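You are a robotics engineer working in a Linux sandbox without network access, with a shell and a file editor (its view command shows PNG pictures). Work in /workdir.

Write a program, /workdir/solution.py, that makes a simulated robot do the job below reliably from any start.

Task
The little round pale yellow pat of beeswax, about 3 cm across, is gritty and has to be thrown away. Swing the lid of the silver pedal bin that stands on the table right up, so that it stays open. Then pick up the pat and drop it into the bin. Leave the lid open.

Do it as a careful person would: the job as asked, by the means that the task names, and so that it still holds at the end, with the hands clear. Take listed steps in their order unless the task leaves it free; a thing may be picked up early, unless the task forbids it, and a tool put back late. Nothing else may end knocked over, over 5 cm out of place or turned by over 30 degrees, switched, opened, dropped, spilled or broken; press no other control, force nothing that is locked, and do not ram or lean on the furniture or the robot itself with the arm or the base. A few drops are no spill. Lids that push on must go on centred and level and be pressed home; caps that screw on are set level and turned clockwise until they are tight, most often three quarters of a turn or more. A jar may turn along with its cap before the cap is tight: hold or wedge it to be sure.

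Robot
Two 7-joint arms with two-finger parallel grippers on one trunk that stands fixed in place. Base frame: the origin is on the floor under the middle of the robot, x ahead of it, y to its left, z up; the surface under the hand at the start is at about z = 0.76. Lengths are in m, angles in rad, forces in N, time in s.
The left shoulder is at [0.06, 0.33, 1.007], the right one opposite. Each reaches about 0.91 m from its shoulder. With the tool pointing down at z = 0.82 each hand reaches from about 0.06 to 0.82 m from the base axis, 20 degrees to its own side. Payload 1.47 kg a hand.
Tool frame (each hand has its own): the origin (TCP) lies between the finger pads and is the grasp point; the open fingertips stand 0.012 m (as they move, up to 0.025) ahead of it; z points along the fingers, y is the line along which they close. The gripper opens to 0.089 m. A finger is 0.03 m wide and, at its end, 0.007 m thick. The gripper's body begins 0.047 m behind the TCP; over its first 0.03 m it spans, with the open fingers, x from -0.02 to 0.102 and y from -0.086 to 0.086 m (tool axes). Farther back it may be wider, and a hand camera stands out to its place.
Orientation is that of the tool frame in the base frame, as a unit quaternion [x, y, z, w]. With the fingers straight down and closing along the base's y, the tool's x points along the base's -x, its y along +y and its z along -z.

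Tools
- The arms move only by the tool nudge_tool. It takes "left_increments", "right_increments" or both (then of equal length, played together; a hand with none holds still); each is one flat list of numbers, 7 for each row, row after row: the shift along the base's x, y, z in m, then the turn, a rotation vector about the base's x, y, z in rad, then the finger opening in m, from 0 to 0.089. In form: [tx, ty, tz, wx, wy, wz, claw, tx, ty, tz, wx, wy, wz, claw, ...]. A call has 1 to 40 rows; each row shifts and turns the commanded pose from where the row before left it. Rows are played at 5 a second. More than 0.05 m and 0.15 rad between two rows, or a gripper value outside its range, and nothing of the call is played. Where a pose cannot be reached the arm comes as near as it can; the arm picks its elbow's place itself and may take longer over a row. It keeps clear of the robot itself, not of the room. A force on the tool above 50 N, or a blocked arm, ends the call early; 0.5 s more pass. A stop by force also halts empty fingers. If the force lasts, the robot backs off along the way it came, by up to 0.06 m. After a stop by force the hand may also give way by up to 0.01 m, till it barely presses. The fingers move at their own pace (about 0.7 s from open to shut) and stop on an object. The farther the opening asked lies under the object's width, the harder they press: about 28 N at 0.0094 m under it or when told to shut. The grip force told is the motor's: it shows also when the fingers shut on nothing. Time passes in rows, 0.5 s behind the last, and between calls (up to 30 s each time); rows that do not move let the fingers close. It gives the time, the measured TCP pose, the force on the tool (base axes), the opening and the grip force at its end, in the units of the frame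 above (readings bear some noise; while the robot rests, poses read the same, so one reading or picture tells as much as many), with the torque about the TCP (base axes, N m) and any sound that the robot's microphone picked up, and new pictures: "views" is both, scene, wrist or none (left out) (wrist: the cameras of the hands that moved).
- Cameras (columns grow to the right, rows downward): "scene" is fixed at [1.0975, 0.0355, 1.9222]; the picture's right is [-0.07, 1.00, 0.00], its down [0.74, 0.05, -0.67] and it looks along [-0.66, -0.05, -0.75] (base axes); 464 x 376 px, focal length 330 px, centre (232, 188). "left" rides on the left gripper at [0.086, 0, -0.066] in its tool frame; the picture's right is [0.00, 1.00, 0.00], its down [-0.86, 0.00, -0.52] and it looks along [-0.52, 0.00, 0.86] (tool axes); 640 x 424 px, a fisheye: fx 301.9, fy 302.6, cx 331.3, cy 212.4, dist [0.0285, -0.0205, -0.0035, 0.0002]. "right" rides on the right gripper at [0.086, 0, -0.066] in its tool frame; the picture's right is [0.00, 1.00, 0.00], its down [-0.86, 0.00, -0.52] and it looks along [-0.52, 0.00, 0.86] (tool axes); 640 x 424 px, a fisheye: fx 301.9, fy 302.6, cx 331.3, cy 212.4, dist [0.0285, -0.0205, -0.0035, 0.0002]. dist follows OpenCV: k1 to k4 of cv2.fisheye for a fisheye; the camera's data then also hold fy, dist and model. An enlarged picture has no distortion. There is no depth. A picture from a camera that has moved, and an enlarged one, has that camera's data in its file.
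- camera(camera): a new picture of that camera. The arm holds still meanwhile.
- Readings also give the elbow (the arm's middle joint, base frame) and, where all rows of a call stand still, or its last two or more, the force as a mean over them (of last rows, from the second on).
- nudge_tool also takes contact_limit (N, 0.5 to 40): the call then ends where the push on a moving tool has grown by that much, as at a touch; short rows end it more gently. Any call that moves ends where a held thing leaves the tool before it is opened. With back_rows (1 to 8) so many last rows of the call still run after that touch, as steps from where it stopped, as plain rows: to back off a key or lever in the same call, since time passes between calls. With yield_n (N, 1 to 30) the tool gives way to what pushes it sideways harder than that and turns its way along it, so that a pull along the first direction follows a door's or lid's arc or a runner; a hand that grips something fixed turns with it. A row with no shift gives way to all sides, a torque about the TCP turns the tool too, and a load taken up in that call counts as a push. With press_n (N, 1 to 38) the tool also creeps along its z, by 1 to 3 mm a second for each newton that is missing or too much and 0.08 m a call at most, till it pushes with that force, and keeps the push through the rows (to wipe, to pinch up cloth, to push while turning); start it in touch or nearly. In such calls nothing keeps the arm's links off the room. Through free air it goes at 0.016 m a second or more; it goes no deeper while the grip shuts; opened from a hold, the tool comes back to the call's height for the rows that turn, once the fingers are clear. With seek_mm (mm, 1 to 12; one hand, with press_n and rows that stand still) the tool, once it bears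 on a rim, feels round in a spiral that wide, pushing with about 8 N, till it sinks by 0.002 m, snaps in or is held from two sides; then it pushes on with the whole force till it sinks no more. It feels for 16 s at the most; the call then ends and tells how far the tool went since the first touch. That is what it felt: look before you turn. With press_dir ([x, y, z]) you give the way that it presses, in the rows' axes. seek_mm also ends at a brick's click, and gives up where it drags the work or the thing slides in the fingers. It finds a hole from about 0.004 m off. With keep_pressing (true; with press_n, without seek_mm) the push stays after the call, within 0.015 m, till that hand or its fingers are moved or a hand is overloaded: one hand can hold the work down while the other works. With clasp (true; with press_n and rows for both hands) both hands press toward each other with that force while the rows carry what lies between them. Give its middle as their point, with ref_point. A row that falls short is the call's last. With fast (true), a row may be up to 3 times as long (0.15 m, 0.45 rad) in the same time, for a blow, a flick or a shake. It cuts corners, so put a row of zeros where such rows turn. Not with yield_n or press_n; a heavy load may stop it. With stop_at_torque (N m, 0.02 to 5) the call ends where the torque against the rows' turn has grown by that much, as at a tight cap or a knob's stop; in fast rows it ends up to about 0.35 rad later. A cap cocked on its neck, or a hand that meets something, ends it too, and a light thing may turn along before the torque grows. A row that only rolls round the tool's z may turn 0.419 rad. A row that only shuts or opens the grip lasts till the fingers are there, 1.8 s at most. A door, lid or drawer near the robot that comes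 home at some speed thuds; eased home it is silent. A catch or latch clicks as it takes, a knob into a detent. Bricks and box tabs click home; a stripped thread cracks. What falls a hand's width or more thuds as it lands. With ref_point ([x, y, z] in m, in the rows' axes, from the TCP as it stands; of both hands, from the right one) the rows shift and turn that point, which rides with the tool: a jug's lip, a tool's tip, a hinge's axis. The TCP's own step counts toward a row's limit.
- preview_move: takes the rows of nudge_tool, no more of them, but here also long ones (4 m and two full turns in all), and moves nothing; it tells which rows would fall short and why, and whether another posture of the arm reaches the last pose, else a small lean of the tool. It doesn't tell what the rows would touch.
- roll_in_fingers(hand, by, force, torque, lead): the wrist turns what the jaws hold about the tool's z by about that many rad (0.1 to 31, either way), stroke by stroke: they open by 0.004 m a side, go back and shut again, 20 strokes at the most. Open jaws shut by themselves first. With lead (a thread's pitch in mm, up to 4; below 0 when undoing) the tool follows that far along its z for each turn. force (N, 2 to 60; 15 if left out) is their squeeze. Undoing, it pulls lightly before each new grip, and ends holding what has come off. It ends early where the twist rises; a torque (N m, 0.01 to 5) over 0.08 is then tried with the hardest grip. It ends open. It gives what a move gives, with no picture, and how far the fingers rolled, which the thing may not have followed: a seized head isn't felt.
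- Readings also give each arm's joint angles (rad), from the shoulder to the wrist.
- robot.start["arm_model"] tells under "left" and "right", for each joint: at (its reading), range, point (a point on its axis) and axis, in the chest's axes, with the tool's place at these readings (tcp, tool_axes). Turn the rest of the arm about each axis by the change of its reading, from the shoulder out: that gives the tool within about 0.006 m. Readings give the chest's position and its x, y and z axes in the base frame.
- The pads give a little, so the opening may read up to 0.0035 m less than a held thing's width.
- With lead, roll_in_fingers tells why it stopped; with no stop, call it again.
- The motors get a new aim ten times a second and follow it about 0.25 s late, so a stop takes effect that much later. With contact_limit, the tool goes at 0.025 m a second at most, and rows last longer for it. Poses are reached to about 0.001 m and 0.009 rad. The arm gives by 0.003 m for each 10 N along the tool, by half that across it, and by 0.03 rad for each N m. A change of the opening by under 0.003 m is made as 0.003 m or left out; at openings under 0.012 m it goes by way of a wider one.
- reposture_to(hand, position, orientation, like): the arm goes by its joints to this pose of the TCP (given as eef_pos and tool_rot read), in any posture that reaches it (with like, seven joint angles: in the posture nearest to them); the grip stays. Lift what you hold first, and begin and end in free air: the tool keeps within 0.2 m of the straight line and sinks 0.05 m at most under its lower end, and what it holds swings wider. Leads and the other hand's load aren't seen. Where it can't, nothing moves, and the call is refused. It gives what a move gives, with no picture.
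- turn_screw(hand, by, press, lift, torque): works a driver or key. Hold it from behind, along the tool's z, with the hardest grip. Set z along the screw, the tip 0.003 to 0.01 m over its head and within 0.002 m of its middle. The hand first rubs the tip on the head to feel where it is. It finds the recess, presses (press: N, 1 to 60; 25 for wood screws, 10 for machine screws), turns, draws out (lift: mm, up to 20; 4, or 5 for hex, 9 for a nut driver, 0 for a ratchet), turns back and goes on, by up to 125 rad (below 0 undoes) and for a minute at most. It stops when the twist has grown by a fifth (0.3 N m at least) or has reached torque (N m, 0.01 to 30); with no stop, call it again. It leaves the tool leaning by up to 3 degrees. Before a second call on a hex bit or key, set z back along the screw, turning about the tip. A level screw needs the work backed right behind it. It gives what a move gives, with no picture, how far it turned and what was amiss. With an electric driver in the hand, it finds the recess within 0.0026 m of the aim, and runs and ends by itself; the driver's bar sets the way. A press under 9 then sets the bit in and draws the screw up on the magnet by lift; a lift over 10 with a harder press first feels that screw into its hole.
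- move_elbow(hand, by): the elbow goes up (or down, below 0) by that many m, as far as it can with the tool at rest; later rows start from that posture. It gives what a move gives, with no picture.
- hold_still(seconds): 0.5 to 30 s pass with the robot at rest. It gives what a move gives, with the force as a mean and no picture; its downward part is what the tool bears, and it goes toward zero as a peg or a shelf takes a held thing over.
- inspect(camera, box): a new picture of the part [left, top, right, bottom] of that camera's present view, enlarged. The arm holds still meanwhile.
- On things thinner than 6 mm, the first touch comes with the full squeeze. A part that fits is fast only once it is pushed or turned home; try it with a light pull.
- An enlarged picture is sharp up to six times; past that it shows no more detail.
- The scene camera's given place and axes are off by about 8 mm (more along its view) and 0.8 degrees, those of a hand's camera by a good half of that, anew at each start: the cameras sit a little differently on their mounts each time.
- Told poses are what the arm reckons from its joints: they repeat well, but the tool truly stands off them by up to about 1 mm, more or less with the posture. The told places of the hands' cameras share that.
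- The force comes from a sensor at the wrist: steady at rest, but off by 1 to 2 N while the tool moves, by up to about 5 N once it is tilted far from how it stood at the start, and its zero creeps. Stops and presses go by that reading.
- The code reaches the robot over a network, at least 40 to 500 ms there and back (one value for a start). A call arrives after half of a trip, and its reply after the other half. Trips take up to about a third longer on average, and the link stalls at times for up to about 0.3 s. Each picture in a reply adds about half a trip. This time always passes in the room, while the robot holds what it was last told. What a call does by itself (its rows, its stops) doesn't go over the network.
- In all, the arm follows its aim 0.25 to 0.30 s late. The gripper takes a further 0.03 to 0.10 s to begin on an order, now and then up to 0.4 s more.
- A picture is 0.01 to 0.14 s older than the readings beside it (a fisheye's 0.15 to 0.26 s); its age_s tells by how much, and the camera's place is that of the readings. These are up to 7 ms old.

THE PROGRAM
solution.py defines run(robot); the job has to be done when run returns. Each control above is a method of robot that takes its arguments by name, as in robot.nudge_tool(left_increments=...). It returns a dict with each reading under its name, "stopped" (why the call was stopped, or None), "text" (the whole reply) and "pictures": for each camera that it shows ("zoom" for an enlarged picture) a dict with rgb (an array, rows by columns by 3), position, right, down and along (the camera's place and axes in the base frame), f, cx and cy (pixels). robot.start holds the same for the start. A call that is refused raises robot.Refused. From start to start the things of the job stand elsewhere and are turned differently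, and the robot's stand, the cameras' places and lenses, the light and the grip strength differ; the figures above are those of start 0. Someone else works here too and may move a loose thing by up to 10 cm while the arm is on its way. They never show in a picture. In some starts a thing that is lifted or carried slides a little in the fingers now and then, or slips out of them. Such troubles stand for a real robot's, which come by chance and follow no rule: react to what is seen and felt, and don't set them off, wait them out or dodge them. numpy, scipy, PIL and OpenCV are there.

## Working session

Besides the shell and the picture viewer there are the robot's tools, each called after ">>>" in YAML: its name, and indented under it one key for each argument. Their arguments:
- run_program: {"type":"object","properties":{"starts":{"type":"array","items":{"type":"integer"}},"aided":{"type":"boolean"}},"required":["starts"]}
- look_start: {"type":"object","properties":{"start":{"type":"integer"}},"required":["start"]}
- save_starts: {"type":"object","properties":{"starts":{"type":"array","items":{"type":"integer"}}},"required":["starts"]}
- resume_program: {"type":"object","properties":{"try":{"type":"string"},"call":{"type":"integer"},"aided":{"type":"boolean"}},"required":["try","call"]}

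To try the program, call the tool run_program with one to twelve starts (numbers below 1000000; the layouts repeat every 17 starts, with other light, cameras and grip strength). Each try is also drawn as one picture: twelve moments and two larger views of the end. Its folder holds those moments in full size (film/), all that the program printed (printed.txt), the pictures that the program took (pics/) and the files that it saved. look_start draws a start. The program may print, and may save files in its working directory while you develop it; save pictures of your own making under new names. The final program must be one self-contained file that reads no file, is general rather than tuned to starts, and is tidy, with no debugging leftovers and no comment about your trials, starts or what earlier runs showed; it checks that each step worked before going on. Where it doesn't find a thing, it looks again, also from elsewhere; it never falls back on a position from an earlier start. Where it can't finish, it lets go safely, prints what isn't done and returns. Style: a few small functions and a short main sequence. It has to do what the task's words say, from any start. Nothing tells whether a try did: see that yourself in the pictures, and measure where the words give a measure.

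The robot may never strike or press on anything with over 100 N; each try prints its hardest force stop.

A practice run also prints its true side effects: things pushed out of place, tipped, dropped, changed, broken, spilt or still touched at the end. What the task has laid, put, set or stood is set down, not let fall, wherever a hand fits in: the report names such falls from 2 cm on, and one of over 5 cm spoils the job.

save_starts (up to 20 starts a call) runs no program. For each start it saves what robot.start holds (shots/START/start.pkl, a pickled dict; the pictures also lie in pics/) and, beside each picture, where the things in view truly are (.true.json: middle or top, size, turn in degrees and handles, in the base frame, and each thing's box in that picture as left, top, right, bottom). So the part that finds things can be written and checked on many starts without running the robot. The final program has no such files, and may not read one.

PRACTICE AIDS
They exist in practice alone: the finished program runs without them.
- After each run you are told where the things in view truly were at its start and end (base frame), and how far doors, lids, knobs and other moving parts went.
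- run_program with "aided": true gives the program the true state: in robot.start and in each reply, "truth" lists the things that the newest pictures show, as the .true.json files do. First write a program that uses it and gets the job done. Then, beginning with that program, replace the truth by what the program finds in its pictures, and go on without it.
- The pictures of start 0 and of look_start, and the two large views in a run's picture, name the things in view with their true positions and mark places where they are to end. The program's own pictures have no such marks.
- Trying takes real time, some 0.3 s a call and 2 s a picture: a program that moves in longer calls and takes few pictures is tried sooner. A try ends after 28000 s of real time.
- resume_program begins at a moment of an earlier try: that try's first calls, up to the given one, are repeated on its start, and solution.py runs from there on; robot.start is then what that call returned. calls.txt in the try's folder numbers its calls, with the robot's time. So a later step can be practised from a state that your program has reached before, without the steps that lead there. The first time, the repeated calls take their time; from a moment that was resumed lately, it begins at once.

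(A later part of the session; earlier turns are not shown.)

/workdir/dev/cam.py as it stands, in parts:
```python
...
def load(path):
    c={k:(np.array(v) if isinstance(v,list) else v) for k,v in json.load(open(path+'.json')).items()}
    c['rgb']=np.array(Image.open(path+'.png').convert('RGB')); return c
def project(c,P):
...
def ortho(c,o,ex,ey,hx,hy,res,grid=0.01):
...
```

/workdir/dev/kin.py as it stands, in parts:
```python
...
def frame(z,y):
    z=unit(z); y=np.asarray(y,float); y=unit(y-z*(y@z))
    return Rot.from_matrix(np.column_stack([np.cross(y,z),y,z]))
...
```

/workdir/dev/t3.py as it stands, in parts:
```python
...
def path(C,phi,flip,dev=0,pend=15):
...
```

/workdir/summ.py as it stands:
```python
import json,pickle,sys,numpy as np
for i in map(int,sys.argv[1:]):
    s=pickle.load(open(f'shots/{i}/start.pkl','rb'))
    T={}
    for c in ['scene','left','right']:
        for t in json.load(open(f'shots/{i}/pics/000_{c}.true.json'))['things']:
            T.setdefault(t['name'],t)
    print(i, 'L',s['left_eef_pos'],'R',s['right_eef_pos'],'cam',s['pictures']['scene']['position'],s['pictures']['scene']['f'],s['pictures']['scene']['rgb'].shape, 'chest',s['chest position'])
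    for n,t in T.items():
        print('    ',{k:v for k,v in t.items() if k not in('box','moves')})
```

View /workdir/pics/a.png

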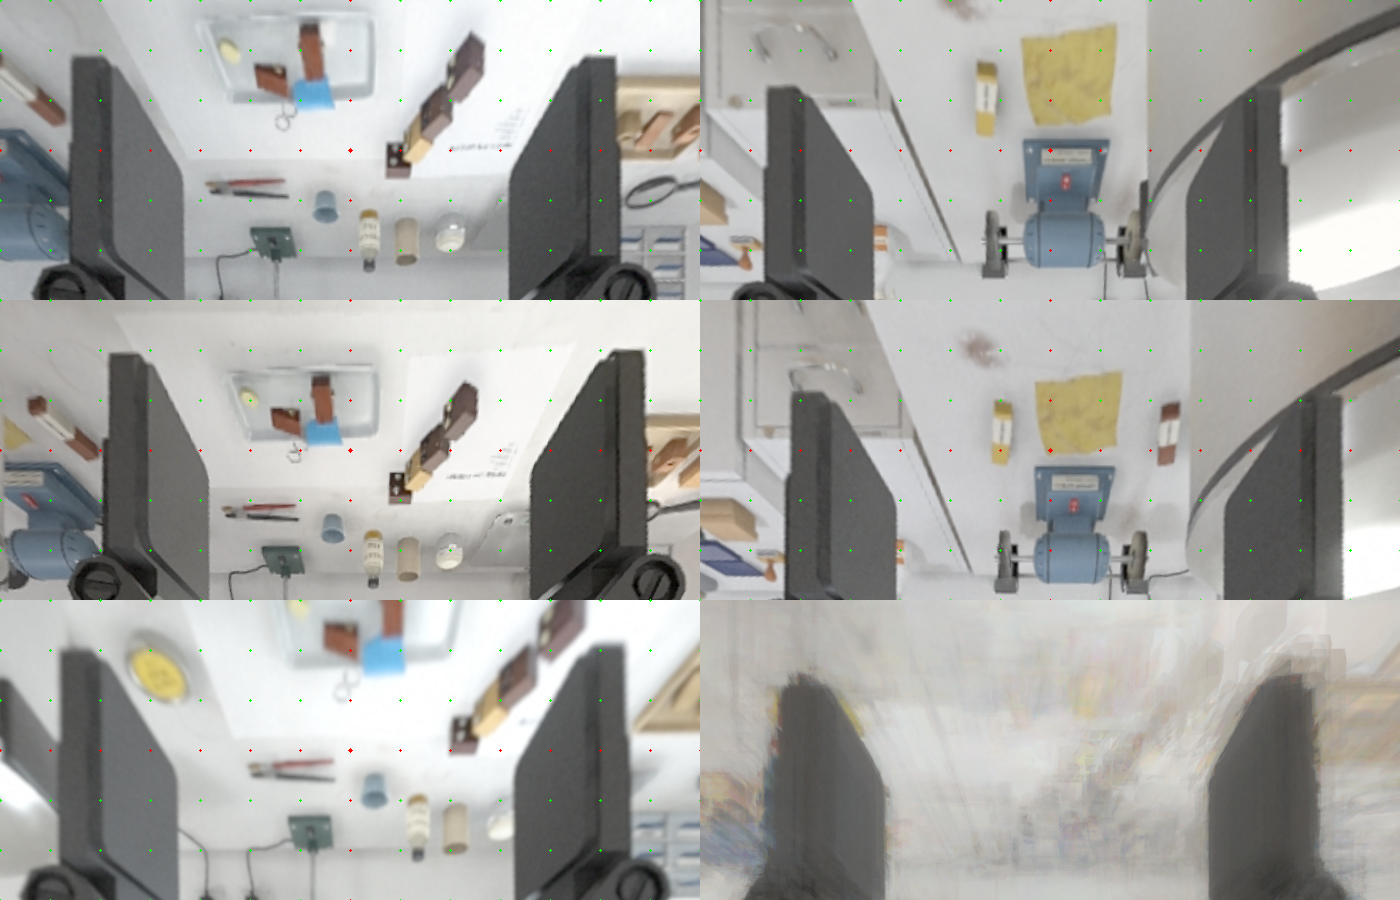

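```bash
cd /workdir; cat > dev/t5.py <<'E'
import sys; sys.path.insert(0,'/workdir/dev')
from cam import *
import pickle, itertools
from scipy.spatial.transform import Rotation as Rot
from scipy.ndimage import map_coordinates, gaussian_filter
def grey(c,P):
    if 'g' not in c: c['g']=gaussian_filter(c['rgb'].astype(np.float32).mean(2),0.8)
    uv=project(c,P); return map_coordinates(c['g'],[uv[...,1],uv[...,0]],order=1,mode='constant',cval=np.nan)
def search(score,guess,span,n,rounds):
    guess=np.array(guess,float); span=np.array(span,float)
    for k in range(rounds):
        g=np.array(list(itertools.product(*[np.linspace(-s,s,n) for s in span])))+guess
        v=score(g); guess=g[np.nanargmax(v)]; span=span*3/(n-1); n=7
    return guess,np.nanmax(v)
def mount(c,R,p,w):
    h=w/2; pts=[];ns=[]
    for s in (-1,1):
        for a,b,n,k in [((0.015,h+0.007,0.011),(0.015,h+0.007,0.0),(0,1,0),5),((0.015,h+0.006,0.012),(0.015,h+0.002,0.012),(0,0,1),6),
                    ((0.010,h,0.012),(-0.010,h,0.012),(0,-0.8,0.6),6),((-0.015,h,0.006),(-0.015,h,-0.02),(0,-1,0),6)]:
            pts+=list(np.linspace(a,b,k)*[1,s,1]); ns+=[np.array(n)*[1,s,1]]*k
    pts=p+R.apply(pts); ns=R.apply(ns)*0.0006
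    def score(g):
        P=pts-R.apply(g)[:,None]
        i=grey(c,P-ns); o=grey(c,P+ns)
        return np.nan_to_num(np.tanh((o-i)/90)).mean(1)
    return search(score,[0,0,0],[0.012]*3,25,4)
def fixed(s,side):
    c=dict(s['pictures'][side]); R=Rot.from_quat(s[side+'_tool_rot']); p=np.array(s[side+'_eef_pos'])
    g,v=mount(c,R,p,s[side+'_width']); c['position']=c['position']+R.apply(g); return c,g,v
def truth(i):
    T={}
    for c in ['scene','left','right']:
        for t in json.load(open(f'/workdir/shots/{i}/pics/000_{c}.true.json'))['things']: T.setdefault(t['name'],t)
    return T
if __name__=='__main__':
  G=[]; ims=[]; cams={}
  for i in range(17):
    s=pickle.load(open(f'/workdir/shots/{i}/start.pkl','rb')); o=''
    for side in ['left','right']:
        c,g,v=fixed(s,side); G.append(g); o+=' %s %.2f'%((g*1000).round(1),v); cams[i,side]=c
        R=Rot.from_quat(s[side+'_tool_rot']); p=np.array(s[side+'_eef_pos']); ex,ey,ez=R.as_matrix().T
        ims.append(ortho(c,p+ex*0.015-ez*0.005,ey,-ez,0.07,0.03,0.0001,grid=0))
    print(i,o)
  print(np.mean(G,0)*1000,np.std(G,0)*1000)
  pickle.dump(cams,open('/workdir/dev/cams.pkl','wb'))
  m=np.mean(ims,0); m=(255*(m/255)**0.6).astype(np.uint8)
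  for y in [-0.0515,-0.0445,0.0445,0.0515]: m[::6,int(round((y+0.07)/0.0001))]=(255,0,0)
  m[int(round((0.03-0.017)/0.0001)),::6]=(255,0,0)
  Image.fromarray(m[50:450]).save('/workdir/pics/a.png')
E
time python3 dev/t5.py
```

```text
0  [-3.8  1.3  2. ] 0.69 [0.3 5.4 3.8] 0.63
1  [-2.6 -5.   0. ] 0.77 [-4.6 -3.   9.9] 0.60
2  [-6.5  1.5  3.4] 0.75 [-0.1 -0.9  3.8] 0.76
3  [-4.2  0.1  5.6] 0.72 [-3.2  2.3 10.5] 0.75
4  [-1.3  3.9 -1.5] 0.75 [-2.7 -2.4  5.8] 0.62
5  [-2.6 -4.4  7.1] 0.71 [-2.4 -0.6 -3. ] 0.61
6  [-2.4  0.8  5.6] 0.78 [-5.   2.3  0.5] 0.66
7  [-3.5  4.8  7.8] 0.55 [ 3.5  6.5 -5.6] 0.55
8  [0.9 5.  0.8] 0.77 [-1.7  2.   2.7] 0.72
9  [-0.5  1.3  2.5] 0.67 [-3.8  3.8  3.2] 0.73
10  [ 0.8 -1.6  3.1] 0.52 [ 1.1 -3.1  2.5] 0.56
11  [-5.9  0.4 -0.1] 0.70 [-8.6 -1.4  8.6] 0.57
12  [0.5 2.6 3.6] 0.68 [-1.9 -0.5  2.5] 0.65
13  [-0.8  9.   4.1] 0.83 [ 3.2  1.6 -2.6] 0.63
14  [-1.1  0.9 -0.1] 0.80 [-0.6  1.8 -1.9] 0.72
15  [-2.5 -2.9  0.4] 0.60 [ 5.1  0.6 -1.6] 0.65
16  [-1.4 -3.6  5.4] 0.76 [-7.2  2.7  9.1] 0.68
[-1.93014706  0.90808824  2.875     ] [2.94966835 3.15373682 3.82594663]
real	0m37.261s
user	0m15.610s
sys	0m21.079s
```

View /workdir/pics/a.png

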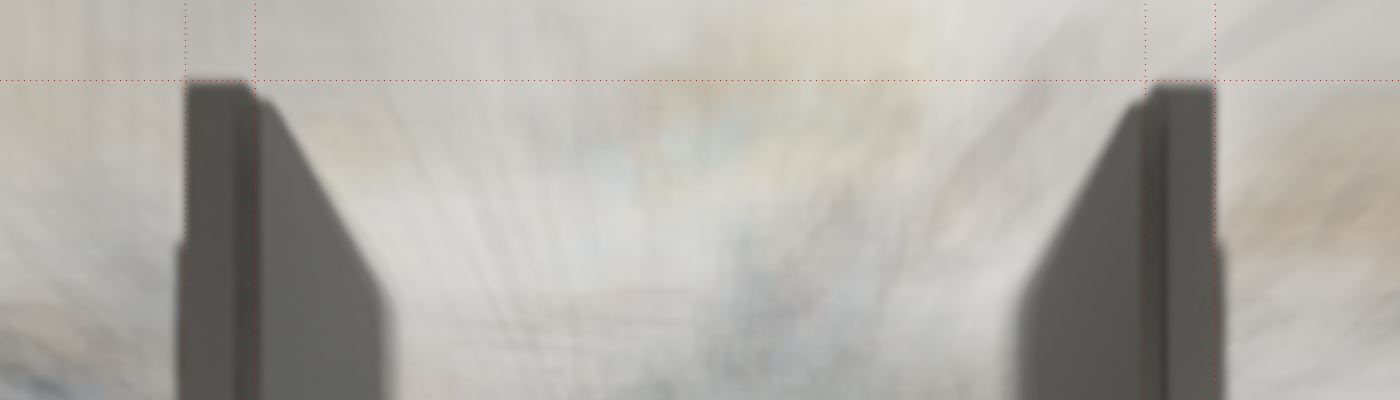

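>>> save_starts:
  starts: [17,18,19,20,21,22,23,24,25,26,27,28,29,30,31,32,33,34,35,36]

```text
shots/17: start.pkl, pics/000_scene.true.json, pics/000_right.true.json, pics/000_left.true.json
shots/18: start.pkl, pics/000_scene.true.json, pics/000_right.true.json, pics/000_left.true.json
shots/19: start.pkl, pics/000_scene.true.json, pics/000_right.true.json, pics/000_left.true.json
shots/20: start.pkl, pics/000_scene.true.json, pics/000_right.true.json, pics/000_left.true.json
shots/21: start.pkl, pics/000_scene.true.json, pics/000_right.true.json, pics/000_left.true.json
shots/22: start.pkl, pics/000_scene.true.json, pics/000_right.true.json, pics/000_left.true.json
shots/23: start.pkl, pics/000_scene.true.json, pics/000_right.true.json, pics/000_left.true.json
shots/24: start.pkl, pics/000_scene.true.json, pics/000_right.true.json, pics/000_left.true.json
shots/25: start.pkl, pics/000_scene.true.json, pics/000_right.true.json, pics/000_left.true.json
shots/26: start.pkl, pics/000_scene.true.json, pics/000_right.true.json, pics/000_left.true.json
shots/27: start.pkl, pics/000_scene.true.json, pics/000_right.true.json, pics/000_left.true.json
shots/28: start.pkl, pics/000_scene.true.json, pics/000_right.true.json, pics/000_left.true.json
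shots/29: start.pkl, pics/000_scene.true.json, pics/000_right.true.json, pics/000_left.true.json
shots/30: start.pkl, pics/000_scene.true.json, pics/000_right.true.json, pics/000_left.true.json
shots/31: start.pkl, pics/000_scene.true.json, pics/000_right.true.json, pics/000_left.true.json
shots/32: start.pkl, pics/000_scene.true.json, pics/000_right.true.json, pics/000_left.true.json
shots/33: start.pkl, pics/000_scene.true.json, pics/000_right.true.json, pics/000_left.true.json
shots/34: start.pkl, pics/000_scene.true.json, pics/000_right.true.json, pics/000_left.true.json
shots/35: start.pkl, pics/000_scene.true.json, pics/000_right.true.json, pics/000_left.true.json
shots/36: start.pkl, pics/000_scene.true.json, pics/000_right.true.json, pics/000_left.true.json
```

>>> save_starts:
  starts: [37,38,39,40,41,42,43,44,45,46,47,48,49,50,51,52,53,54,55,56]

```text
shots/37: start.pkl, pics/000_scene.true.json, pics/000_right.true.json, pics/000_left.true.json
shots/38: start.pkl, pics/000_scene.true.json, pics/000_right.true.json, pics/000_left.true.json
shots/39: start.pkl, pics/000_scene.true.json, pics/000_right.true.json, pics/000_left.true.json
shots/40: start.pkl, pics/000_scene.true.json, pics/000_right.true.json, pics/000_left.true.json
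shots/41: start.pkl, pics/000_scene.true.json, pics/000_right.true.json, pics/000_left.true.json
shots/42: start.pkl, pics/000_scene.true.json, pics/000_right.true.json, pics/000_left.true.json
shots/43: start.pkl, pics/000_scene.true.json, pics/000_right.true.json, pics/000_left.true.json
shots/44: start.pkl, pics/000_scene.true.json, pics/000_right.true.json, pics/000_left.true.json
shots/45: start.pkl, pics/000_scene.true.json, pics/000_right.true.json, pics/000_left.true.json
shots/46: start.pkl, pics/000_scene.true.json, pics/000_right.true.json, pics/000_left.true.json
shots/47: start.pkl, pics/000_scene.true.json, pics/000_right.true.json, pics/000_left.true.json
shots/48: start.pkl, pics/000_scene.true.json, pics/000_right.true.json, pics/000_left.true.json
shots/49: start.pkl, pics/000_scene.true.json, pics/000_right.true.json, pics/000_left.true.json
shots/50: start.pkl, pics/000_scene.true.json, pics/000_right.true.json, pics/000_left.true.json
shots/51: start.pkl, pics/000_scene.true.json, pics/000_right.true.json, pics/000_left.true.json
shots/52: start.pkl, pics/000_scene.true.json, pics/000_right.true.json, pics/000_left.true.json
shots/53: start.pkl, pics/000_scene.true.json, pics/000_right.true.json, pics/000_left.true.json
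shots/54: start.pkl, pics/000_scene.true.json, pics/000_right.true.json, pics/000_left.true.json
shots/55: start.pkl, pics/000_scene.true.json, pics/000_right.true.json, pics/000_left.true.json
shots/56: start.pkl, pics/000_scene.true.json, pics/000_right.true.json, pics/000_left.true.json
```

>>> save_starts:
  starts: [57,58,59,60,61,62,63,64,65,66,67,68,69,70,71,72,73,74,75,76]

```text
shots/57: start.pkl, pics/000_scene.true.json, pics/000_right.true.json, pics/000_left.true.json
shots/58: start.pkl, pics/000_scene.true.json, pics/000_right.true.json, pics/000_left.true.json
shots/59: start.pkl, pics/000_scene.true.json, pics/000_right.true.json, pics/000_left.true.json
shots/60: start.pkl, pics/000_scene.true.json, pics/000_right.true.json, pics/000_left.true.json
shots/61: start.pkl, pics/000_scene.true.json, pics/000_right.true.json, pics/000_left.true.json
shots/62: start.pkl, pics/000_scene.true.json, pics/000_right.true.json, pics/000_left.true.json
shots/63: start.pkl, pics/000_scene.true.json, pics/000_right.true.json, pics/000_left.true.json
shots/64: start.pkl, pics/000_scene.true.json, pics/000_right.true.json, pics/000_left.true.json
shots/65: start.pkl, pics/000_scene.true.json, pics/000_right.true.json, pics/000_left.true.json
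shots/66: start.pkl, pics/000_scene.true.json, pics/000_right.true.json, pics/000_left.true.json
shots/67: start.pkl, pics/000_scene.true.json, pics/000_right.true.json, pics/000_left.true.json
shots/68: start.pkl, pics/000_scene.true.json, pics/000_right.true.json, pics/000_left.true.json
shots/69: start.pkl, pics/000_scene.true.json, pics/000_right.true.json, pics/000_left.true.json
shots/70: start.pkl, pics/000_scene.true.json, pics/000_right.true.json, pics/000_left.true.json
shots/71: start.pkl, pics/000_scene.true.json, pics/000_right.true.json, pics/000_left.true.json
shots/72: start.pkl, pics/000_scene.true.json, pics/000_right.true.json, pics/000_left.true.json
shots/73: start.pkl, pics/000_scene.true.json, pics/000_right.true.json, pics/000_left.true.json
shots/74: start.pkl, pics/000_scene.true.json, pics/000_right.true.json, pics/000_left.true.json
shots/75: start.pkl, pics/000_scene.true.json, pics/000_right.true.json, pics/000_left.true.json
shots/76: start.pkl, pics/000_scene.true.json, pics/000_right.true.json, pics/000_left.true.json
```

```bash
cd /workdir; export MALLOC_MMAP_THRESHOLD_=1000000000 MALLOC_TRIM_THRESHOLD_=1000000000 OMP_NUM_THREADS=1; python3 summ.py 0 17 34 51 68 | cut -c1-170
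sed -i 's/for i in range(17):/for i in range(77):/; s/    print(i,o)/    pass/; s/\[0.012\]\*3,25,4/[0.014]*3,19,4/; s/ims.append(ortho.*/ims=[np.zeros((600,1400,3))]/' dev/t5.py; time python3 dev/t5.py
cat > dev/t6.py <<'E'
import sys; sys.path.insert(0,'/workdir/dev')
from t5 import *
cams=pickle.load(open('/workdir/dev/cams.pkl','rb'))
bias=np.array([0.0019,0,0.0029])*-1  # base frame
acc=[];ped=[];tab=[]
A=np.radians(np.arange(-180,180,0.3)); Z=np.arange(1.15,0.74,-0.001)
for i in range(77):
    T=truth(i); C=np.array(T['bin']['centre']); C[2]=0; phi=np.radians(T['bin']['yaw']-90)
    for side in ['left','right']:
        c=cams[i,side]; c['position']=c['position']-np.array([0.0015,0,-0.002])
        N=np.stack([np.cos(A+phi),np.sin(A+phi),0*A],-1)
        P=C+N*0.125+Z[:,None,None]*[0,0,1]
        g=grey(c,P); v=c['position']-P; v[...,2]=0
        g[(v*N).sum(-1)/np.linalg.norm(v,axis=-1)<0.3]=np.nan; acc.append(g.astype(np.float32))
        f=np.array([np.cos(phi),np.sin(phi),0]); a=np.cross([0,0,1],f)
        v=c['position']-C; v[2]=0
        if v@f/np.linalg.norm(v)>0.5:
          for L,z in [(ped,0.802),(tab,1.111)]:
            P=C+[0,0,z]+np.arange(0.1,0.2,0.0004)[:,None,None]*f+np.arange(-0.08,0.08,0.0004)[:,None]*a
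            L.append(grey(c,P))
m=np.nan_to_num(np.nanmedian(acc,0))
for z in np.arange(0.76,1.15,0.01): m[int(round((1.15-z)/0.001)),:20 if round(z*100)%5==0 else 8]=255
p=[np.nan_to_num(np.nanmedian(L,0)) for L in (ped,tab)]
for q in p: q[::25,::25]=255
Image.fromarray(np.vstack([m,np.hstack(p+[p[0]*0])]).astype(np.uint8)).save('/workdir/pics/a.png')
pr=np.median(m[:,[*range(300,450),*range(750,900)]],1)
print([(round(z,3),int(v)) for z,v in zip(Z,pr) if 1.085<z<1.12 or 0.755<z<0.79])
E
python3 dev/t6.py 2>/dev/null | sed 's/np.float64//g'
```

```text
0 L [0.3273, 0.33, 1.2295] R [0.3268, -0.3301, 1.2296] cam [1.0975 0.0355 1.9222] 329.9 (376, 464, 3) chest [-0.0001, -0.0001, 1.0069]
     {'name': 'bin lid', 'centre': [0.508, -0.119, 1.123], 'handles': [[0.449, 0.003, 1.111]], 'axis': [0.9, 0.43, 0.0], 'pivot': [0.562, -0.233, 1.109], 'now': -0.0, 'sh
     {'name': 'pat of beeswax', 'centre': [0.719, 0.173, 0.769], 'size': [0.026, 0.021, 0.008], 'yaw': -125.0, 'tilt': 0, 'foot_top_z': [0.765, 0.773]}
     {'name': 'bin', 'centre': [0.508, -0.12, 0.932], 'size': [0.25, 0.25, 0.345], 'yaw': -154.0, 'tilt': 0, 'foot_top_z': [0.76, 1.105]}
17 L [0.3274, 0.3306, 1.2297] R [0.3265, -0.33, 1.2292] cam [ 1.1098 -0.2046  1.8823] 354.8 (376, 464, 3) chest [0.0001, -0.0001, 1.0071]
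     {'name': 'bin lid', 'centre': [0.508, -0.119, 1.123], 'handles': [[0.449, 0.003, 1.111]], 'axis': [0.9, 0.43, 0.0], 'pivot': [0.562, -0.233, 1.109], 'now': -0.0, 'sh
     {'name': 'pat of beeswax', 'centre': [0.719, 0.173, 0.769], 'size': [0.026, 0.021, 0.008], 'yaw': -125.0, 'tilt': 0, 'foot_top_z': [0.765, 0.773]}
     {'name': 'bin', 'centre': [0.508, -0.12, 0.932], 'size': [0.25, 0.25, 0.345], 'yaw': -154.0, 'tilt': 0, 'foot_top_z': [0.76, 1.105]}
34 L [0.3271, 0.3304, 1.2296] R [0.3271, -0.33, 1.2296] cam [0.7784 0.5969 1.8839] 306.5 (376, 464, 3) chest [0.0001, 0.0, 1.0071]
     {'name': 'bin lid', 'centre': [0.508, -0.119, 1.123], 'handles': [[0.449, 0.003, 1.111]], 'axis': [0.9, 0.43, 0.0], 'pivot': [0.562, -0.233, 1.109], 'now': -0.0, 'sh
     {'name': 'pat of beeswax', 'centre': [0.719, 0.173, 0.769], 'size': [0.026, 0.021, 0.008], 'yaw': -125.0, 'tilt': 0, 'foot_top_z': [0.765, 0.773]}
     {'name': 'bin', 'centre': [0.508, -0.12, 0.932], 'size': [0.25, 0.25, 0.345], 'yaw': -154.0, 'tilt': 0, 'foot_top_z': [0.76, 1.105]}
51 L [0.3272, 0.3302, 1.2299] R [0.327, -0.3304, 1.2294] cam [ 0.6548 -0.6874  1.8428] 437.8 (376, 464, 3) chest [-0.0, 0.0, 1.007]
     {'name': 'bin lid', 'centre': [0.508, -0.119, 1.123], 'handles': [[0.449, 0.003, 1.111]], 'axis': [0.9, 0.43, 0.0], 'pivot': [0.562, -0.233, 1.109], 'now': -0.0, 'sh
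     {'name': 'pat of beeswax', 'centre': [0.719, 0.173, 0.769], 'size': [0.026, 0.021, 0.008], 'yaw': -125.0, 'tilt': 0, 'foot_top_z': [0.765, 0.773]}
     {'name': 'bin', 'centre': [0.508, -0.12, 0.932], 'size': [0.25, 0.25, 0.345], 'yaw': -154.0, 'tilt': 0, 'foot_top_z': [0.76, 1.105]}
68 L [0.3273, 0.3302, 1.2302] R [0.3266, -0.3308, 1.2297] cam [0.7907 0.4961 1.9546] 315.4 (376, 464, 3) chest [0.0001, -0.0001, 1.007]
     {'name': 'bin lid', 'centre': [0.508, -0.119, 1.123], 'handles': [[0.449, 0.003, 1.111]], 'axis': [0.9, 0.43, 0.0], 'pivot': [0.562, -0.233, 1.109], 'now': -0.0, 'sh
     {'name': 'pat of beeswax', 'centre': [0.719, 0.173, 0.769], 'size': [0.026, 0.021, 0.008], 'yaw': -125.0, 'tilt': 0, 'foot_top_z': [0.765, 0.773]}
     {'name': 'bin', 'centre': [0.508, -0.12, 0.932], 'size': [0.25, 0.25, 0.345], 'yaw': -154.0, 'tilt': 0, 'foot_top_z': [0.76, 1.105]}
[-0.71212121  0.00378788  1.03030303] [3.77934223 2.87251693 5.05381331]
[((1.119), 129), ((1.118), 129), ((1.117), 128), ((1.116), 126), ((1.115), 123), ((1.114), 119), ((1.113), 114), ((1.112), 110), ((1.111), 103), ((1.11), 97), ((1.109), 87), ((1.108), 72), ((1.107), 61), ((1.106), 53), ((1.105), 51), ((1.104), 50), ((1.103), 50), ((1.102), 52), ((1.101), 53), ((1.1), 59), ((1.099), 69), ((1.098), 81), ((1.097), 92), ((1.096), 99), ((1.095), 104), ((1.094), 106), ((1.093), 107), ((1.092), 109), ((1.091), 110), ((1.09), 110), ((1.089), 110), ((1.088), 111), ((1.087), 111), ((1.086), 111), ((1.085), 111), ((0.789), 73), ((0.788), 70), ((0.787), 68), ((0.786), 65), ((0.785), 61), ((0.784), 59), ((0.783), 56), ((0.782), 55), ((0.781), 54), ((0.78), 54), ((0.779), 54), ((0.778), 55), ((0.777), 55), ((0.776), 56), ((0.775), 56), ((0.774), 57), ((0.773), 59), ((0.772), 60), ((0.771), 61), ((0.77), 62), ((0.769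), 63), ((0.768), 65), ((0.767), 68), ((0.766), 72), ((0.765), 76), ((0.764), 80), ((0.763), 85), ((0.762), 90), ((0.761), 96), ((0.76), 101), ((0.759), 105), ((0.758), 107), ((0.757), 108), ((0.756), 110), ((0.755), 113)]
real	0m21.045s
user	0m14.939s
sys	0m5.885s
```

View /workdir/pics/a.png

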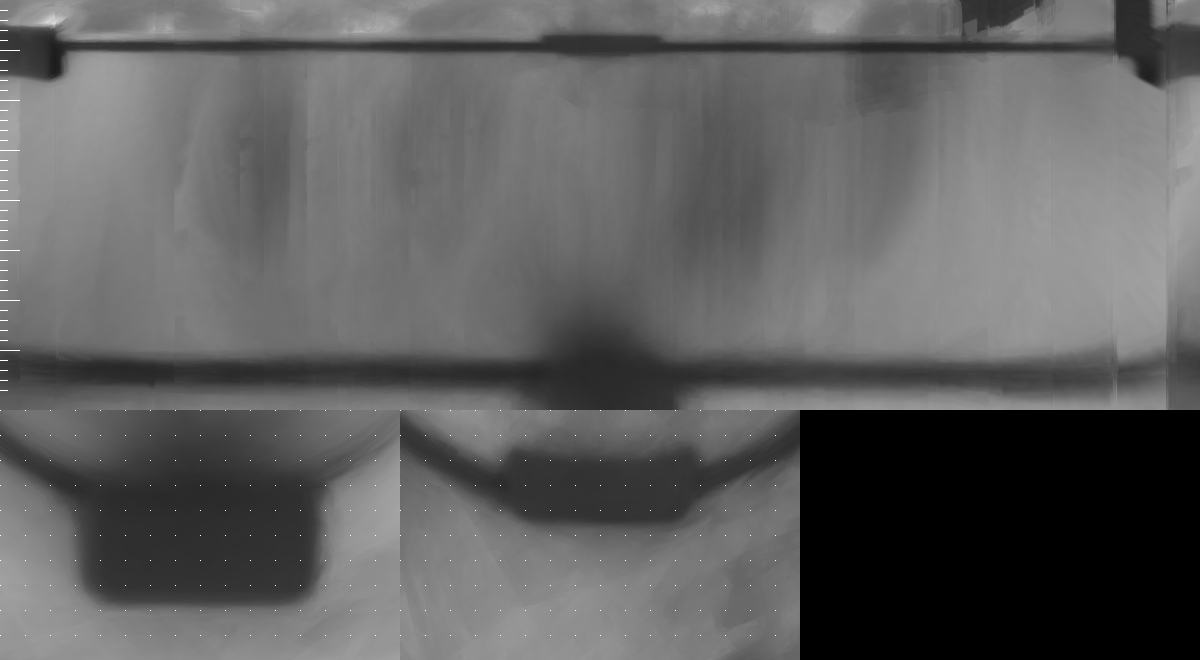

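```bash
cd /workdir; export MALLOC_MMAP_THRESHOLD_=1000000000 MALLOC_TRIM_THRESHOLD_=1000000000 OMP_NUM_THREADS=1
cat > dev/t7.py <<'E'
import sys; sys.path.insert(0,'/workdir/dev')
from t5 import *
cams=pickle.load(open('/workdir/dev/cams.pkl','rb'))
tiles=[]; S=[]
for i in range(77):
    T=truth(i); p=np.array(T['pat of beeswax']['centre']); c=cams[i,'left']
    im=ortho(c,p,[0,1,0],[1,0,0],0.06,0.04,0.001,grid=0); tiles.append(im)
    big=ortho(c,p+[-0.15,0.05,0],[0,1,0],[1,0,0],0.12,0.08,0.003,grid=0).reshape(-1,3).astype(float)
    w=np.median(big,0)
    sub=cv2.GaussianBlur(im.astype(np.float32),(0,0),2)[25:55,45:75].reshape(-1,3); k=np.argmax((sub[:,0]+sub[:,1])/2/w[:2].mean()-sub[:,2]/w[2]); v=sub[k]/w
    S.append([i,*w,*v,v[1]/v[0],v[2]/v[:2].mean(),k//30-15,k%30-15])
S=np.array(S); np.set_printoptions(precision=2,suppress=True,linewidth=200)
print(np.percentile(S,[0,5,25,50,75,95,100],axis=0)[:,1:])
tiles+=[tiles[0]*0]*(84-77)
Image.fromarray(np.vstack([np.hstack(tiles[k:k+12]) for k in range(0,84,12)])).save('/workdir/pics/a.png')
c=load('/workdir/runs/004_start2/pics/016_left')
Image.fromarray(np.vstack([ortho(c,[0.7,0.25,0.77],[0,1,0],[1,0,0],0.7,0.28,0.001,grid=0)])).save('/workdir/pics/b.png')
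E
python3 dev/t7.py
```

```text
[[131.   128.   121.     0.9    0.86   0.61   0.92   0.67 -14.    -6.  ]
 [149.8  147.8  143.2    0.98   0.93   0.67   0.95   0.68  -9.    -4.2 ]
 [176.   175.   169.     1.02   0.99   0.71   0.96   0.7   -3.    -2.  ]
 [191.   189.   186.     1.06   1.03   0.74   0.96   0.71  -1.     0.  ]
 [207.   206.   205.     1.12   1.07   0.77   0.97   0.71   2.     2.  ]
 [235.   232.4  232.6    1.26   1.23   0.91   0.98   0.73   6.     5.2 ]
 [254.   249.   247.     1.35   1.3    0.95   1.02   0.75  12.     8.  ]]
```

View /workdir/pics/a.png

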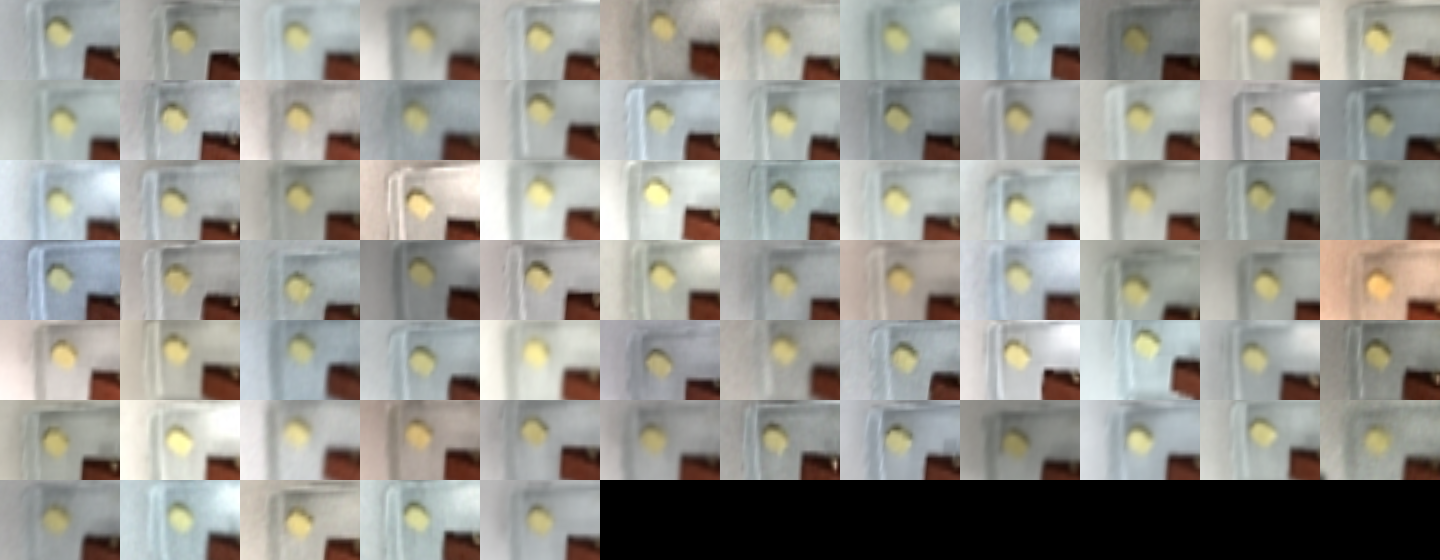

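View /workdir/pics/b.png

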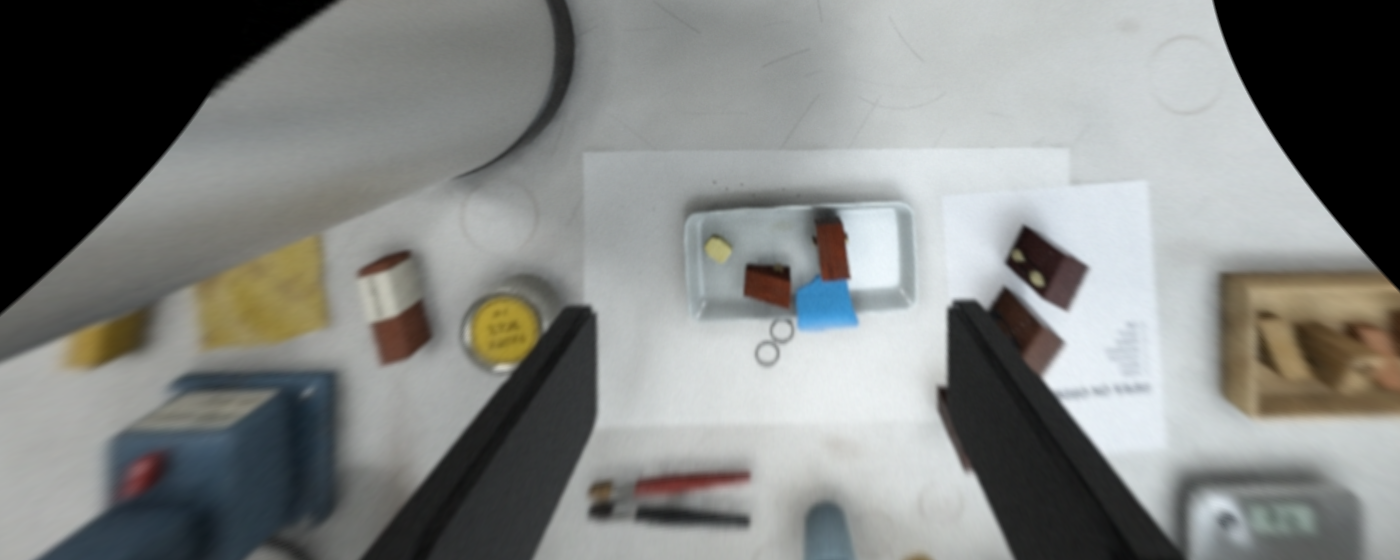

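```bash
cd /workdir; cat > dev/t8.py <<'E'
import sys; sys.path.insert(0,'/workdir/dev')
from t5 import *
from scipy.ndimage import binary_closing
# space carving of the dark green shade, in a frame tied to the pat
g=np.stack(np.meshgrid(np.arange(-0.1,0.5,0.01),np.arange(-0.3,0.5,0.01),np.arange(0.9,1.4,0.01),indexing='ij'),-1)
seen=np.zeros(g.shape[:3]); hit=seen.copy()
for i in range(77):
    p=np.array(truth(i)['pat of beeswax']['centre']); p[2]=0
    c=load(f'/workdir/shots/{i}/pics/000_scene'); im=c['rgb'].astype(float)
    m=(im.mean(2)<110).astype(float); uv=project(c,g+p)
    v=map_coordinates(m,[uv[...,1],uv[...,0]],order=0,cval=-1)
    seen+=v>=0; hit+=v>0
ok=(seen>=8)&(hit/np.maximum(seen,1)>0.85); P=g[ok]; print(len(P),P.min(0),P.max(0))
for z in np.arange(0.9,1.4,0.04):
    q=P[abs(P[:,2]-z)<0.005]
    if len(q): print(round(z,2),q.min(0)[:2].round(2),q.max(0)[:2].round(2))
E
python3 dev/t8.py
```

```text
1584 [ 0.21 -0.3   0.9 ] [0.38 0.48 1.37]
0.9 [ 0.23 -0.3 ] [0.32 0.48]
0.94 [0.25 0.28] [0.3  0.47]
0.98 [0.23 0.02] [0.34 0.35]
1.02 [0.23 0.01] [0.36 0.32]
1.06 [0.23 0.01] [0.38 0.25]
1.1 [0.23 0.02] [0.36 0.18]
1.14 [0.21 0.05] [0.33 0.15]
1.18 [0.23 0.07] [0.31 0.15]
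1.22 [0.25 0.09] [0.3  0.11]
1.26 [0.28 0.12] [0.28 0.12]
```

```bash
cd /workdir; cat > dev/main.py <<'E'
"""Swing up the lid of a pedal bin by its tab, then throw a pat of beeswax into the bin."""
import itertools

import cv2
import numpy as np
from scipy import ndimage
from scipy.spatial.transform import Rotation as Rot

UP = np.array([0.0, 0.0, 1.0])
FINGERS_DOWN = Rot.from_quat([0, 1, 0, 0])
CAMERA_IN_TOOL = np.array([0.086, 0.0, -0.066])
OPEN, SHUT = 0.089, 0.0
TABLE_Z = 0.76

BIN_RADIUS, HINGE_Z = 0.125, 1.109
LID_STOP = 94.0
PAT_HEIGHT = 0.008
PAT_Z = TABLE_Z + 0.008


class Trouble(Exception):
    """A step did not work out."""


def flat(angle):
    return np.stack([np.cos(angle), np.sin(angle), np.zeros_like(angle, float)], -1)


def bearing(vector):
    return np.arctan2(vector[1], vector[0])


def wrap(angle):
    return (angle + np.pi) % (2 * np.pi) - np.pi


def grid(*axes):
    return np.array(list(itertools.product(*axes)))


def maximise(score, guess, span, steps, rounds=4):
    """Grid search round a guess, finer in each round. Gives the best values and their score."""
    best, span, steps = np.array(guess, float), np.array(span, float), np.broadcast_to(steps, len(span))
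    for _ in range(rounds):
        tries = best + grid(*[np.linspace(-s, s, n if s else 1) for s, n in zip(span, steps)])
        scores = np.concatenate([score(part) for part in np.array_split(tries, len(tries) // 300 + 1)])
        best, span, steps = tries[scores.argmax()], span * 3 / (steps - 1), np.full(len(span), 7)
    return best, scores.max()


# ---------------------------------------------------------------- cameras

class View:
    """A picture of a hand's fisheye camera."""

    def __init__(self, picture, shift=0.0):
        self.rgb = picture["rgb"].astype(np.float32)
        self.grey = cv2.GaussianBlur(self.rgb.mean(2), (0, 0), 0.8)
        self.position = np.array(picture["position"]) + shift
        self.axes = np.array([picture["right"], picture["down"], picture["along"]])
        self.focus, self.centre = (picture["f"], picture["fy"]), (picture["cx"], picture["cy"])
        self.dist = [*picture["dist"][::-1], 1.0]

    def sample(self, image, points):
        """The image's values where these points of the room appear; nan outside the picture."""
        x, y, z = np.moveaxis((points - self.position) @ self.axes.T, -1, 0)
        off = np.hypot(x, y) + 1e-9
        angle = np.arctan2(off, z)
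        scale = np.where(angle < 1.05, angle * np.polyval(self.dist, angle ** 2) / off, 1e3)
        pixels = [self.centre[1] + self.focus[1] * y * scale, self.centre[0] + self.focus[0] * x * scale]
        return ndimage.map_coordinates(image, pixels, order=1, cval=np.nan)

    def colours(self, points):
        return np.stack([self.sample(self.rgb[..., k], points) for k in range(3)], -1)

    def contrast(self, dark, *light):
        """From -1 to 1: how much darker the first points look than all of the others."""
        inner = self.sample(self.grey, dark)
        outer = np.min([self.sample(self.grey, points) for points in light], 0)
        return np.nan_to_num(np.tanh(3 * (outer - inner) / (outer + inner + 20)))

    def at_height(self, point, z):
        """Where the line of sight through a point has that height."""
        sight = point - self.position
        return self.position + sight * (z - self.position[2]) / sight[2]


def outline(edges, gap):
    """Points just inside and just outside of edges (from, to, outward, count), mirrored in y."""
    points = np.vstack([np.linspace(a, b, n) for a, b, _, n in edges])
    outward = np.vstack([[out] * n for _, _, out, n in edges]) * gap
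    return [np.vstack([half, half * [1, -1, 1]]) for half in (points - outward, points + outward)]


def mount_error(picture, tcp, rotation, width):
    """How far the camera sits off its told place (tool axes), judged by the open fingers."""
    y = width / 2
    inside, outside = (tcp + rotation.apply(points) for points in outline([
        ((0.0157, y + 0.007, 0.010), (0.0157, y + 0.007, 0.0), (0, 1, 0), 5),
        ((0.0157, y + 0.006, 0.011), (0.0157, y + 0.002, 0.011), (0, 0, 1), 6),
        ((0.0107, y, 0.011), (-0.0093, y, 0.011), (0, -0.8, 0.6), 6),
        ((-0.0143, y, 0.005), (-0.0143, y, -0.02), (0, -1, 0), 6)], 0.0006))
    view = View(picture)

    def score(errors):
        shifts = rotation.apply(errors)[:, None]
        step = view.sample(view.grey, outside - shifts) - view.sample(view.grey, inside - shifts)
        return np.nan_to_num(np.tanh(step / 90)).mean(1)

    return maximise(score, [0, 0, 0], [0.017] * 3, 27)[0]


# ---------------------------------------------------------------- hands

def rotation_of(pose):
    """A pose is x, y, z, the level vector by which the fingers lean from straight down, and a yaw."""
    return Rot.from_rotvec(np.cross([*pose[3:5], 0], UP)) * Rot.from_rotvec(UP * pose[5]) * FINGERS_DOWN


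def pose_at(place, lean=(0, 0), yaw=0.0, part=(0, 0, 0)):
    """The pose that brings a part of the tool (tool axes) to a place."""
    pose = np.array([*place, *lean[:2], yaw], float)
    pose[:3] -= rotation_of(pose).apply(part)
    return pose


class Hand:
    def __init__(self, robot, side):
        self.robot, self.side, self.sign = robot, side, 1 if side == "left" else -1
        self.shoulder = np.array(robot.start["arm_model"][side]["point"][0]) + robot.start["chest position"]
        self.claw, self.pose = OPEN, np.zeros(6)
        self.note(robot.start)
        picture = robot.start["pictures"][side]
        self.mount = mount_error(picture, self.pose[:3], rotation_of(self.pose), self.width)
        self.first_view = View(picture, rotation_of(self.pose).apply(self.mount))

    def note(self, reply):
        rotation = Rot.from_quat(reply[self.side + "_tool_rot"])
        along = rotation.apply(UP)
        lean = flat(bearing(along)) * np.arctan2(np.hypot(*along[:2]), -along[2])
        yaw = (rotation_of([0, 0, 0, *lean[:2], 0]).inv() * rotation).as_rotvec() @ -UP
        self.pose = pose_at(reply[self.side + "_eef_pos"], lean, self.pose[5] + wrap(yaw - self.pose[5]))
        self.width = reply[self.side + "_width"]

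    def steps(self, goals, pace, turn):
        """The poses from here through the goals, and the rows between them."""
        poses = [self.pose]
        for goal in goals:
            change = goal - poses[-1]
            count = max(np.linalg.norm(change[:3]) / pace, (np.hypot(*change[3:5]) + abs(change[5])) / turn)
            poses += list(np.linspace(poses[-1], goal, int(count) + 2)[1:])
        rows = [[*(b - a)[:3], *(rotation_of(b) * rotation_of(a).inv()).as_rotvec(), self.claw]
                for a, b in zip(poses, poses[1:])]
        return poses[1:], np.array(rows)

    def play(self, rows, **options):
        reply = self.robot.nudge_tool(**{self.side + "_increments": np.ravel(rows).tolist()}, views="none", **options)
        self.note(reply)
        return reply["stopped"]

    def glide(self, *goals, pace=0.035, touch=None):
        """Go through the goals. False if something, such as a touch of that many N, ended the move."""
        poses, rows = self.steps(goals, pace, 0.12)
        for first in range(0, len(rows), 16):
            part = slice(first, first + 16)
            before, self.pose = self.pose[5], self.pose + np.r_[np.zeros(5), (poses[part][-1] - self.pose)[5] / 2]
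            stopped = self.play(rows[part], **({"contact_limit": touch} if touch else {}))
            if stopped or np.linalg.norm((self.pose - poses[part][-1])[:3]) > 0.012:
                return False
        return True

    def move(self, *goals, **options):
        if not self.glide(*goals, **options):
            raise Trouble(f"the {self.side} hand did not get to {np.round(goals[-1][:3], 2)}")

    def shifted(self, shift):
        return self.pose + np.r_[shift, 0, 0, 0]

    def grip(self, claw):
        self.claw = claw
        self.play([[0, 0, 0, 0, 0, 0, claw]] * 2)

    def look(self):
        self.play([[0, 0, 0, 0, 0, 0, self.claw]])
        picture = self.robot.camera(camera=self.side)["pictures"][self.side]
        return View(picture, rotation_of(self.pose).apply(self.mount))
E
echo
```

```text
(no output)
```

```bash
cd /workdir; export MALLOC_MMAP_THRESHOLD_=1000000000 MALLOC_TRIM_THRESHOLD_=1000000000 OMP_NUM_THREADS=1
python3 - <<'E'
s=open('dev/main.py').read()
a=s.index("        for first in range(0, len(rows), 16):"); b=s.index("            if stopped or np.linalg.norm((self.pose")
s=s[:a]+'''        for first in range(0, len(rows), 24):
            part = slice(first, first + 24)
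            stopped = self.play(rows[part], **({"contact_limit": touch} if touch else {}))
'''+s[b:]
s+='''

# ---------------------------------------------------------------- the bin

class Bin:
    """Its own axes: x from its middle toward the pedal, y across, z as in the base frame."""

    def __init__(self, x, y, facing):
        self.place = np.array([x, y, facing])
        self.middle, self.facing, self.front = np.array([x, y, 0.0]), facing, flat(facing)

    def on_lid(self, degrees, out, above=0.0):
        """The point so far out from the hinge and above the lid, with the lid raised by that angle."""
        cos, sin = np.cos(np.radians(degrees)), np.sin(np.radians(degrees))
        return (self.middle + self.front * (out * cos - above * sin - BIN_RADIUS)
                + UP * (HINGE_Z + out * sin + above * cos))


def placed(places, points):
    """Points in the bin's axes, put into the base frame for each (x, y, facing)."""
    x, y, facing = places.T[:, :, None]
    cos, sin = np.cos(facing), np.sin(facing)
    return np.stack([x + cos * points[:, 0] - sin * points[:, 1],
                     y + sin * points[:, 0] + cos * points[:, 1], 0 * x + points[:, 2]], -1)


def ring_score(view, places):
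    """How well the black rings round the bin's top and foot show, on the side toward the camera."""
    toward = np.column_stack([places[:, :2], bearing((view.position[:2] - places[:, :2]).T)])
    arc = flat(np.linspace(-1.1, 1.1, 15))
    rings = [[(0.125, 1.1015), (0.127, 1.092), (0.123, 1.113)], [(0.125, 0.777), (0.123, 0.806), (0.140, 0.76)]]
    return np.mean([view.contrast(*[placed(toward, arc * r + UP * z) for r, z in ring]).mean(1) for ring in rings], 0)


def fittings_score(view, places):
    """How well the outlines of the black pedal and of the lid's black tab show."""
    pedal = outline([((0.177, 0.005, 0.802), (0.177, 0.036, 0.802), (1, 0, 0), 3),
                     ((0.143, 0.047, 0.802), (0.167, 0.047, 0.802), (0, 1, 0), 3)], 0.005)
    tab = outline([((0.146, 0.004, 1.109), (0.146, 0.028, 1.109), (1, 0, 0), 3),
                   ((0.125, 0.004, 1.114), (0.121, 0.030, 1.114), (-1, 0, 0), 3),
                   ((0.134, 0.036, 1.111), (0.141, 0.035, 1.111), (0, 1, 0), 2)], 0.002)
    faces_camera = np.sum(flat(places[:, 2])[:, :2] * (view.position[:2] - places[:, :2]), 1) > 0.05
    return faces_camera * np.mean([view.contrast(*[placed(places, p) for p in part]).mean(1) for part in (pedal, tab)], 0)


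def find_bin(views):
    """The shut bin as these views show it, or None."""
    def rings(places):
        return np.mean([ring_score(view, places) for view in views], 0)

    def fittings(places):
        return np.sum([fittings_score(view, places) for view in views], 0)

    place, _ = maximise(rings, [0.6, 0, 0], [0.3, 0.5, 0], [76, 126, 2], 3)
    place, _ = maximise(fittings, place, [0.006, 0.006, np.pi], [5, 5, 121], 1)
    place, _ = maximise(lambda p: 2 * rings(p) + fittings(p), place, [0.008, 0.008, 0.08], 9)
    return Bin(*place), rings(place[None])[0], fittings(place[None])[0]
'''
open('dev/main.py','w').write(s)
E
cat > dev/t9.py <<'E'
import sys,time,pickle,json,types; sys.path.insert(0,'/workdir/dev')
from main import *
from t5 import truth
E=[]
for i in range(77):
    s=pickle.load(open(f'/workdir/shots/{i}/start.pkl','rb')); T=truth(i); rb=types.SimpleNamespace(start=s)
    t=time.time(); H=[Hand(rb,k) for k in ('left','right')]; t1=time.time()
    b,r,f=find_bin([h.first_view for h in H])
    e=[*((b.middle[:2]-T['bin']['centre'][:2])*1000),np.degrees(wrap(b.facing-np.radians(T['bin']['yaw']-90))),r,f]; E.append(e)
    if abs(e[2])>4 or np.hypot(*e[:2])>8 or i<2: print(i,np.round(e,2),round(t1-t,2),round(time.time()-t1,2))
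print(np.percentile(E,[0,5,50,95,100],axis=0).round(2))
E
python3 dev/t9.py
```

```text
0 [ 0.   -1.25  2.    0.52  0.56] 0.45 0.41
1 [ 2.5   3.25 -0.71  0.52  1.05] 0.47 0.41
[[-4.   -3.5  -3.72  0.34  0.43]
 [-2.35 -3.   -1.75  0.41  0.46]
 [ 1.25  0.25  0.28  0.48  0.66]
 [ 4.05  3.3   2.31  0.56  1.1 ]
 [ 6.5   4.5   3.29  0.58  1.18]]
```

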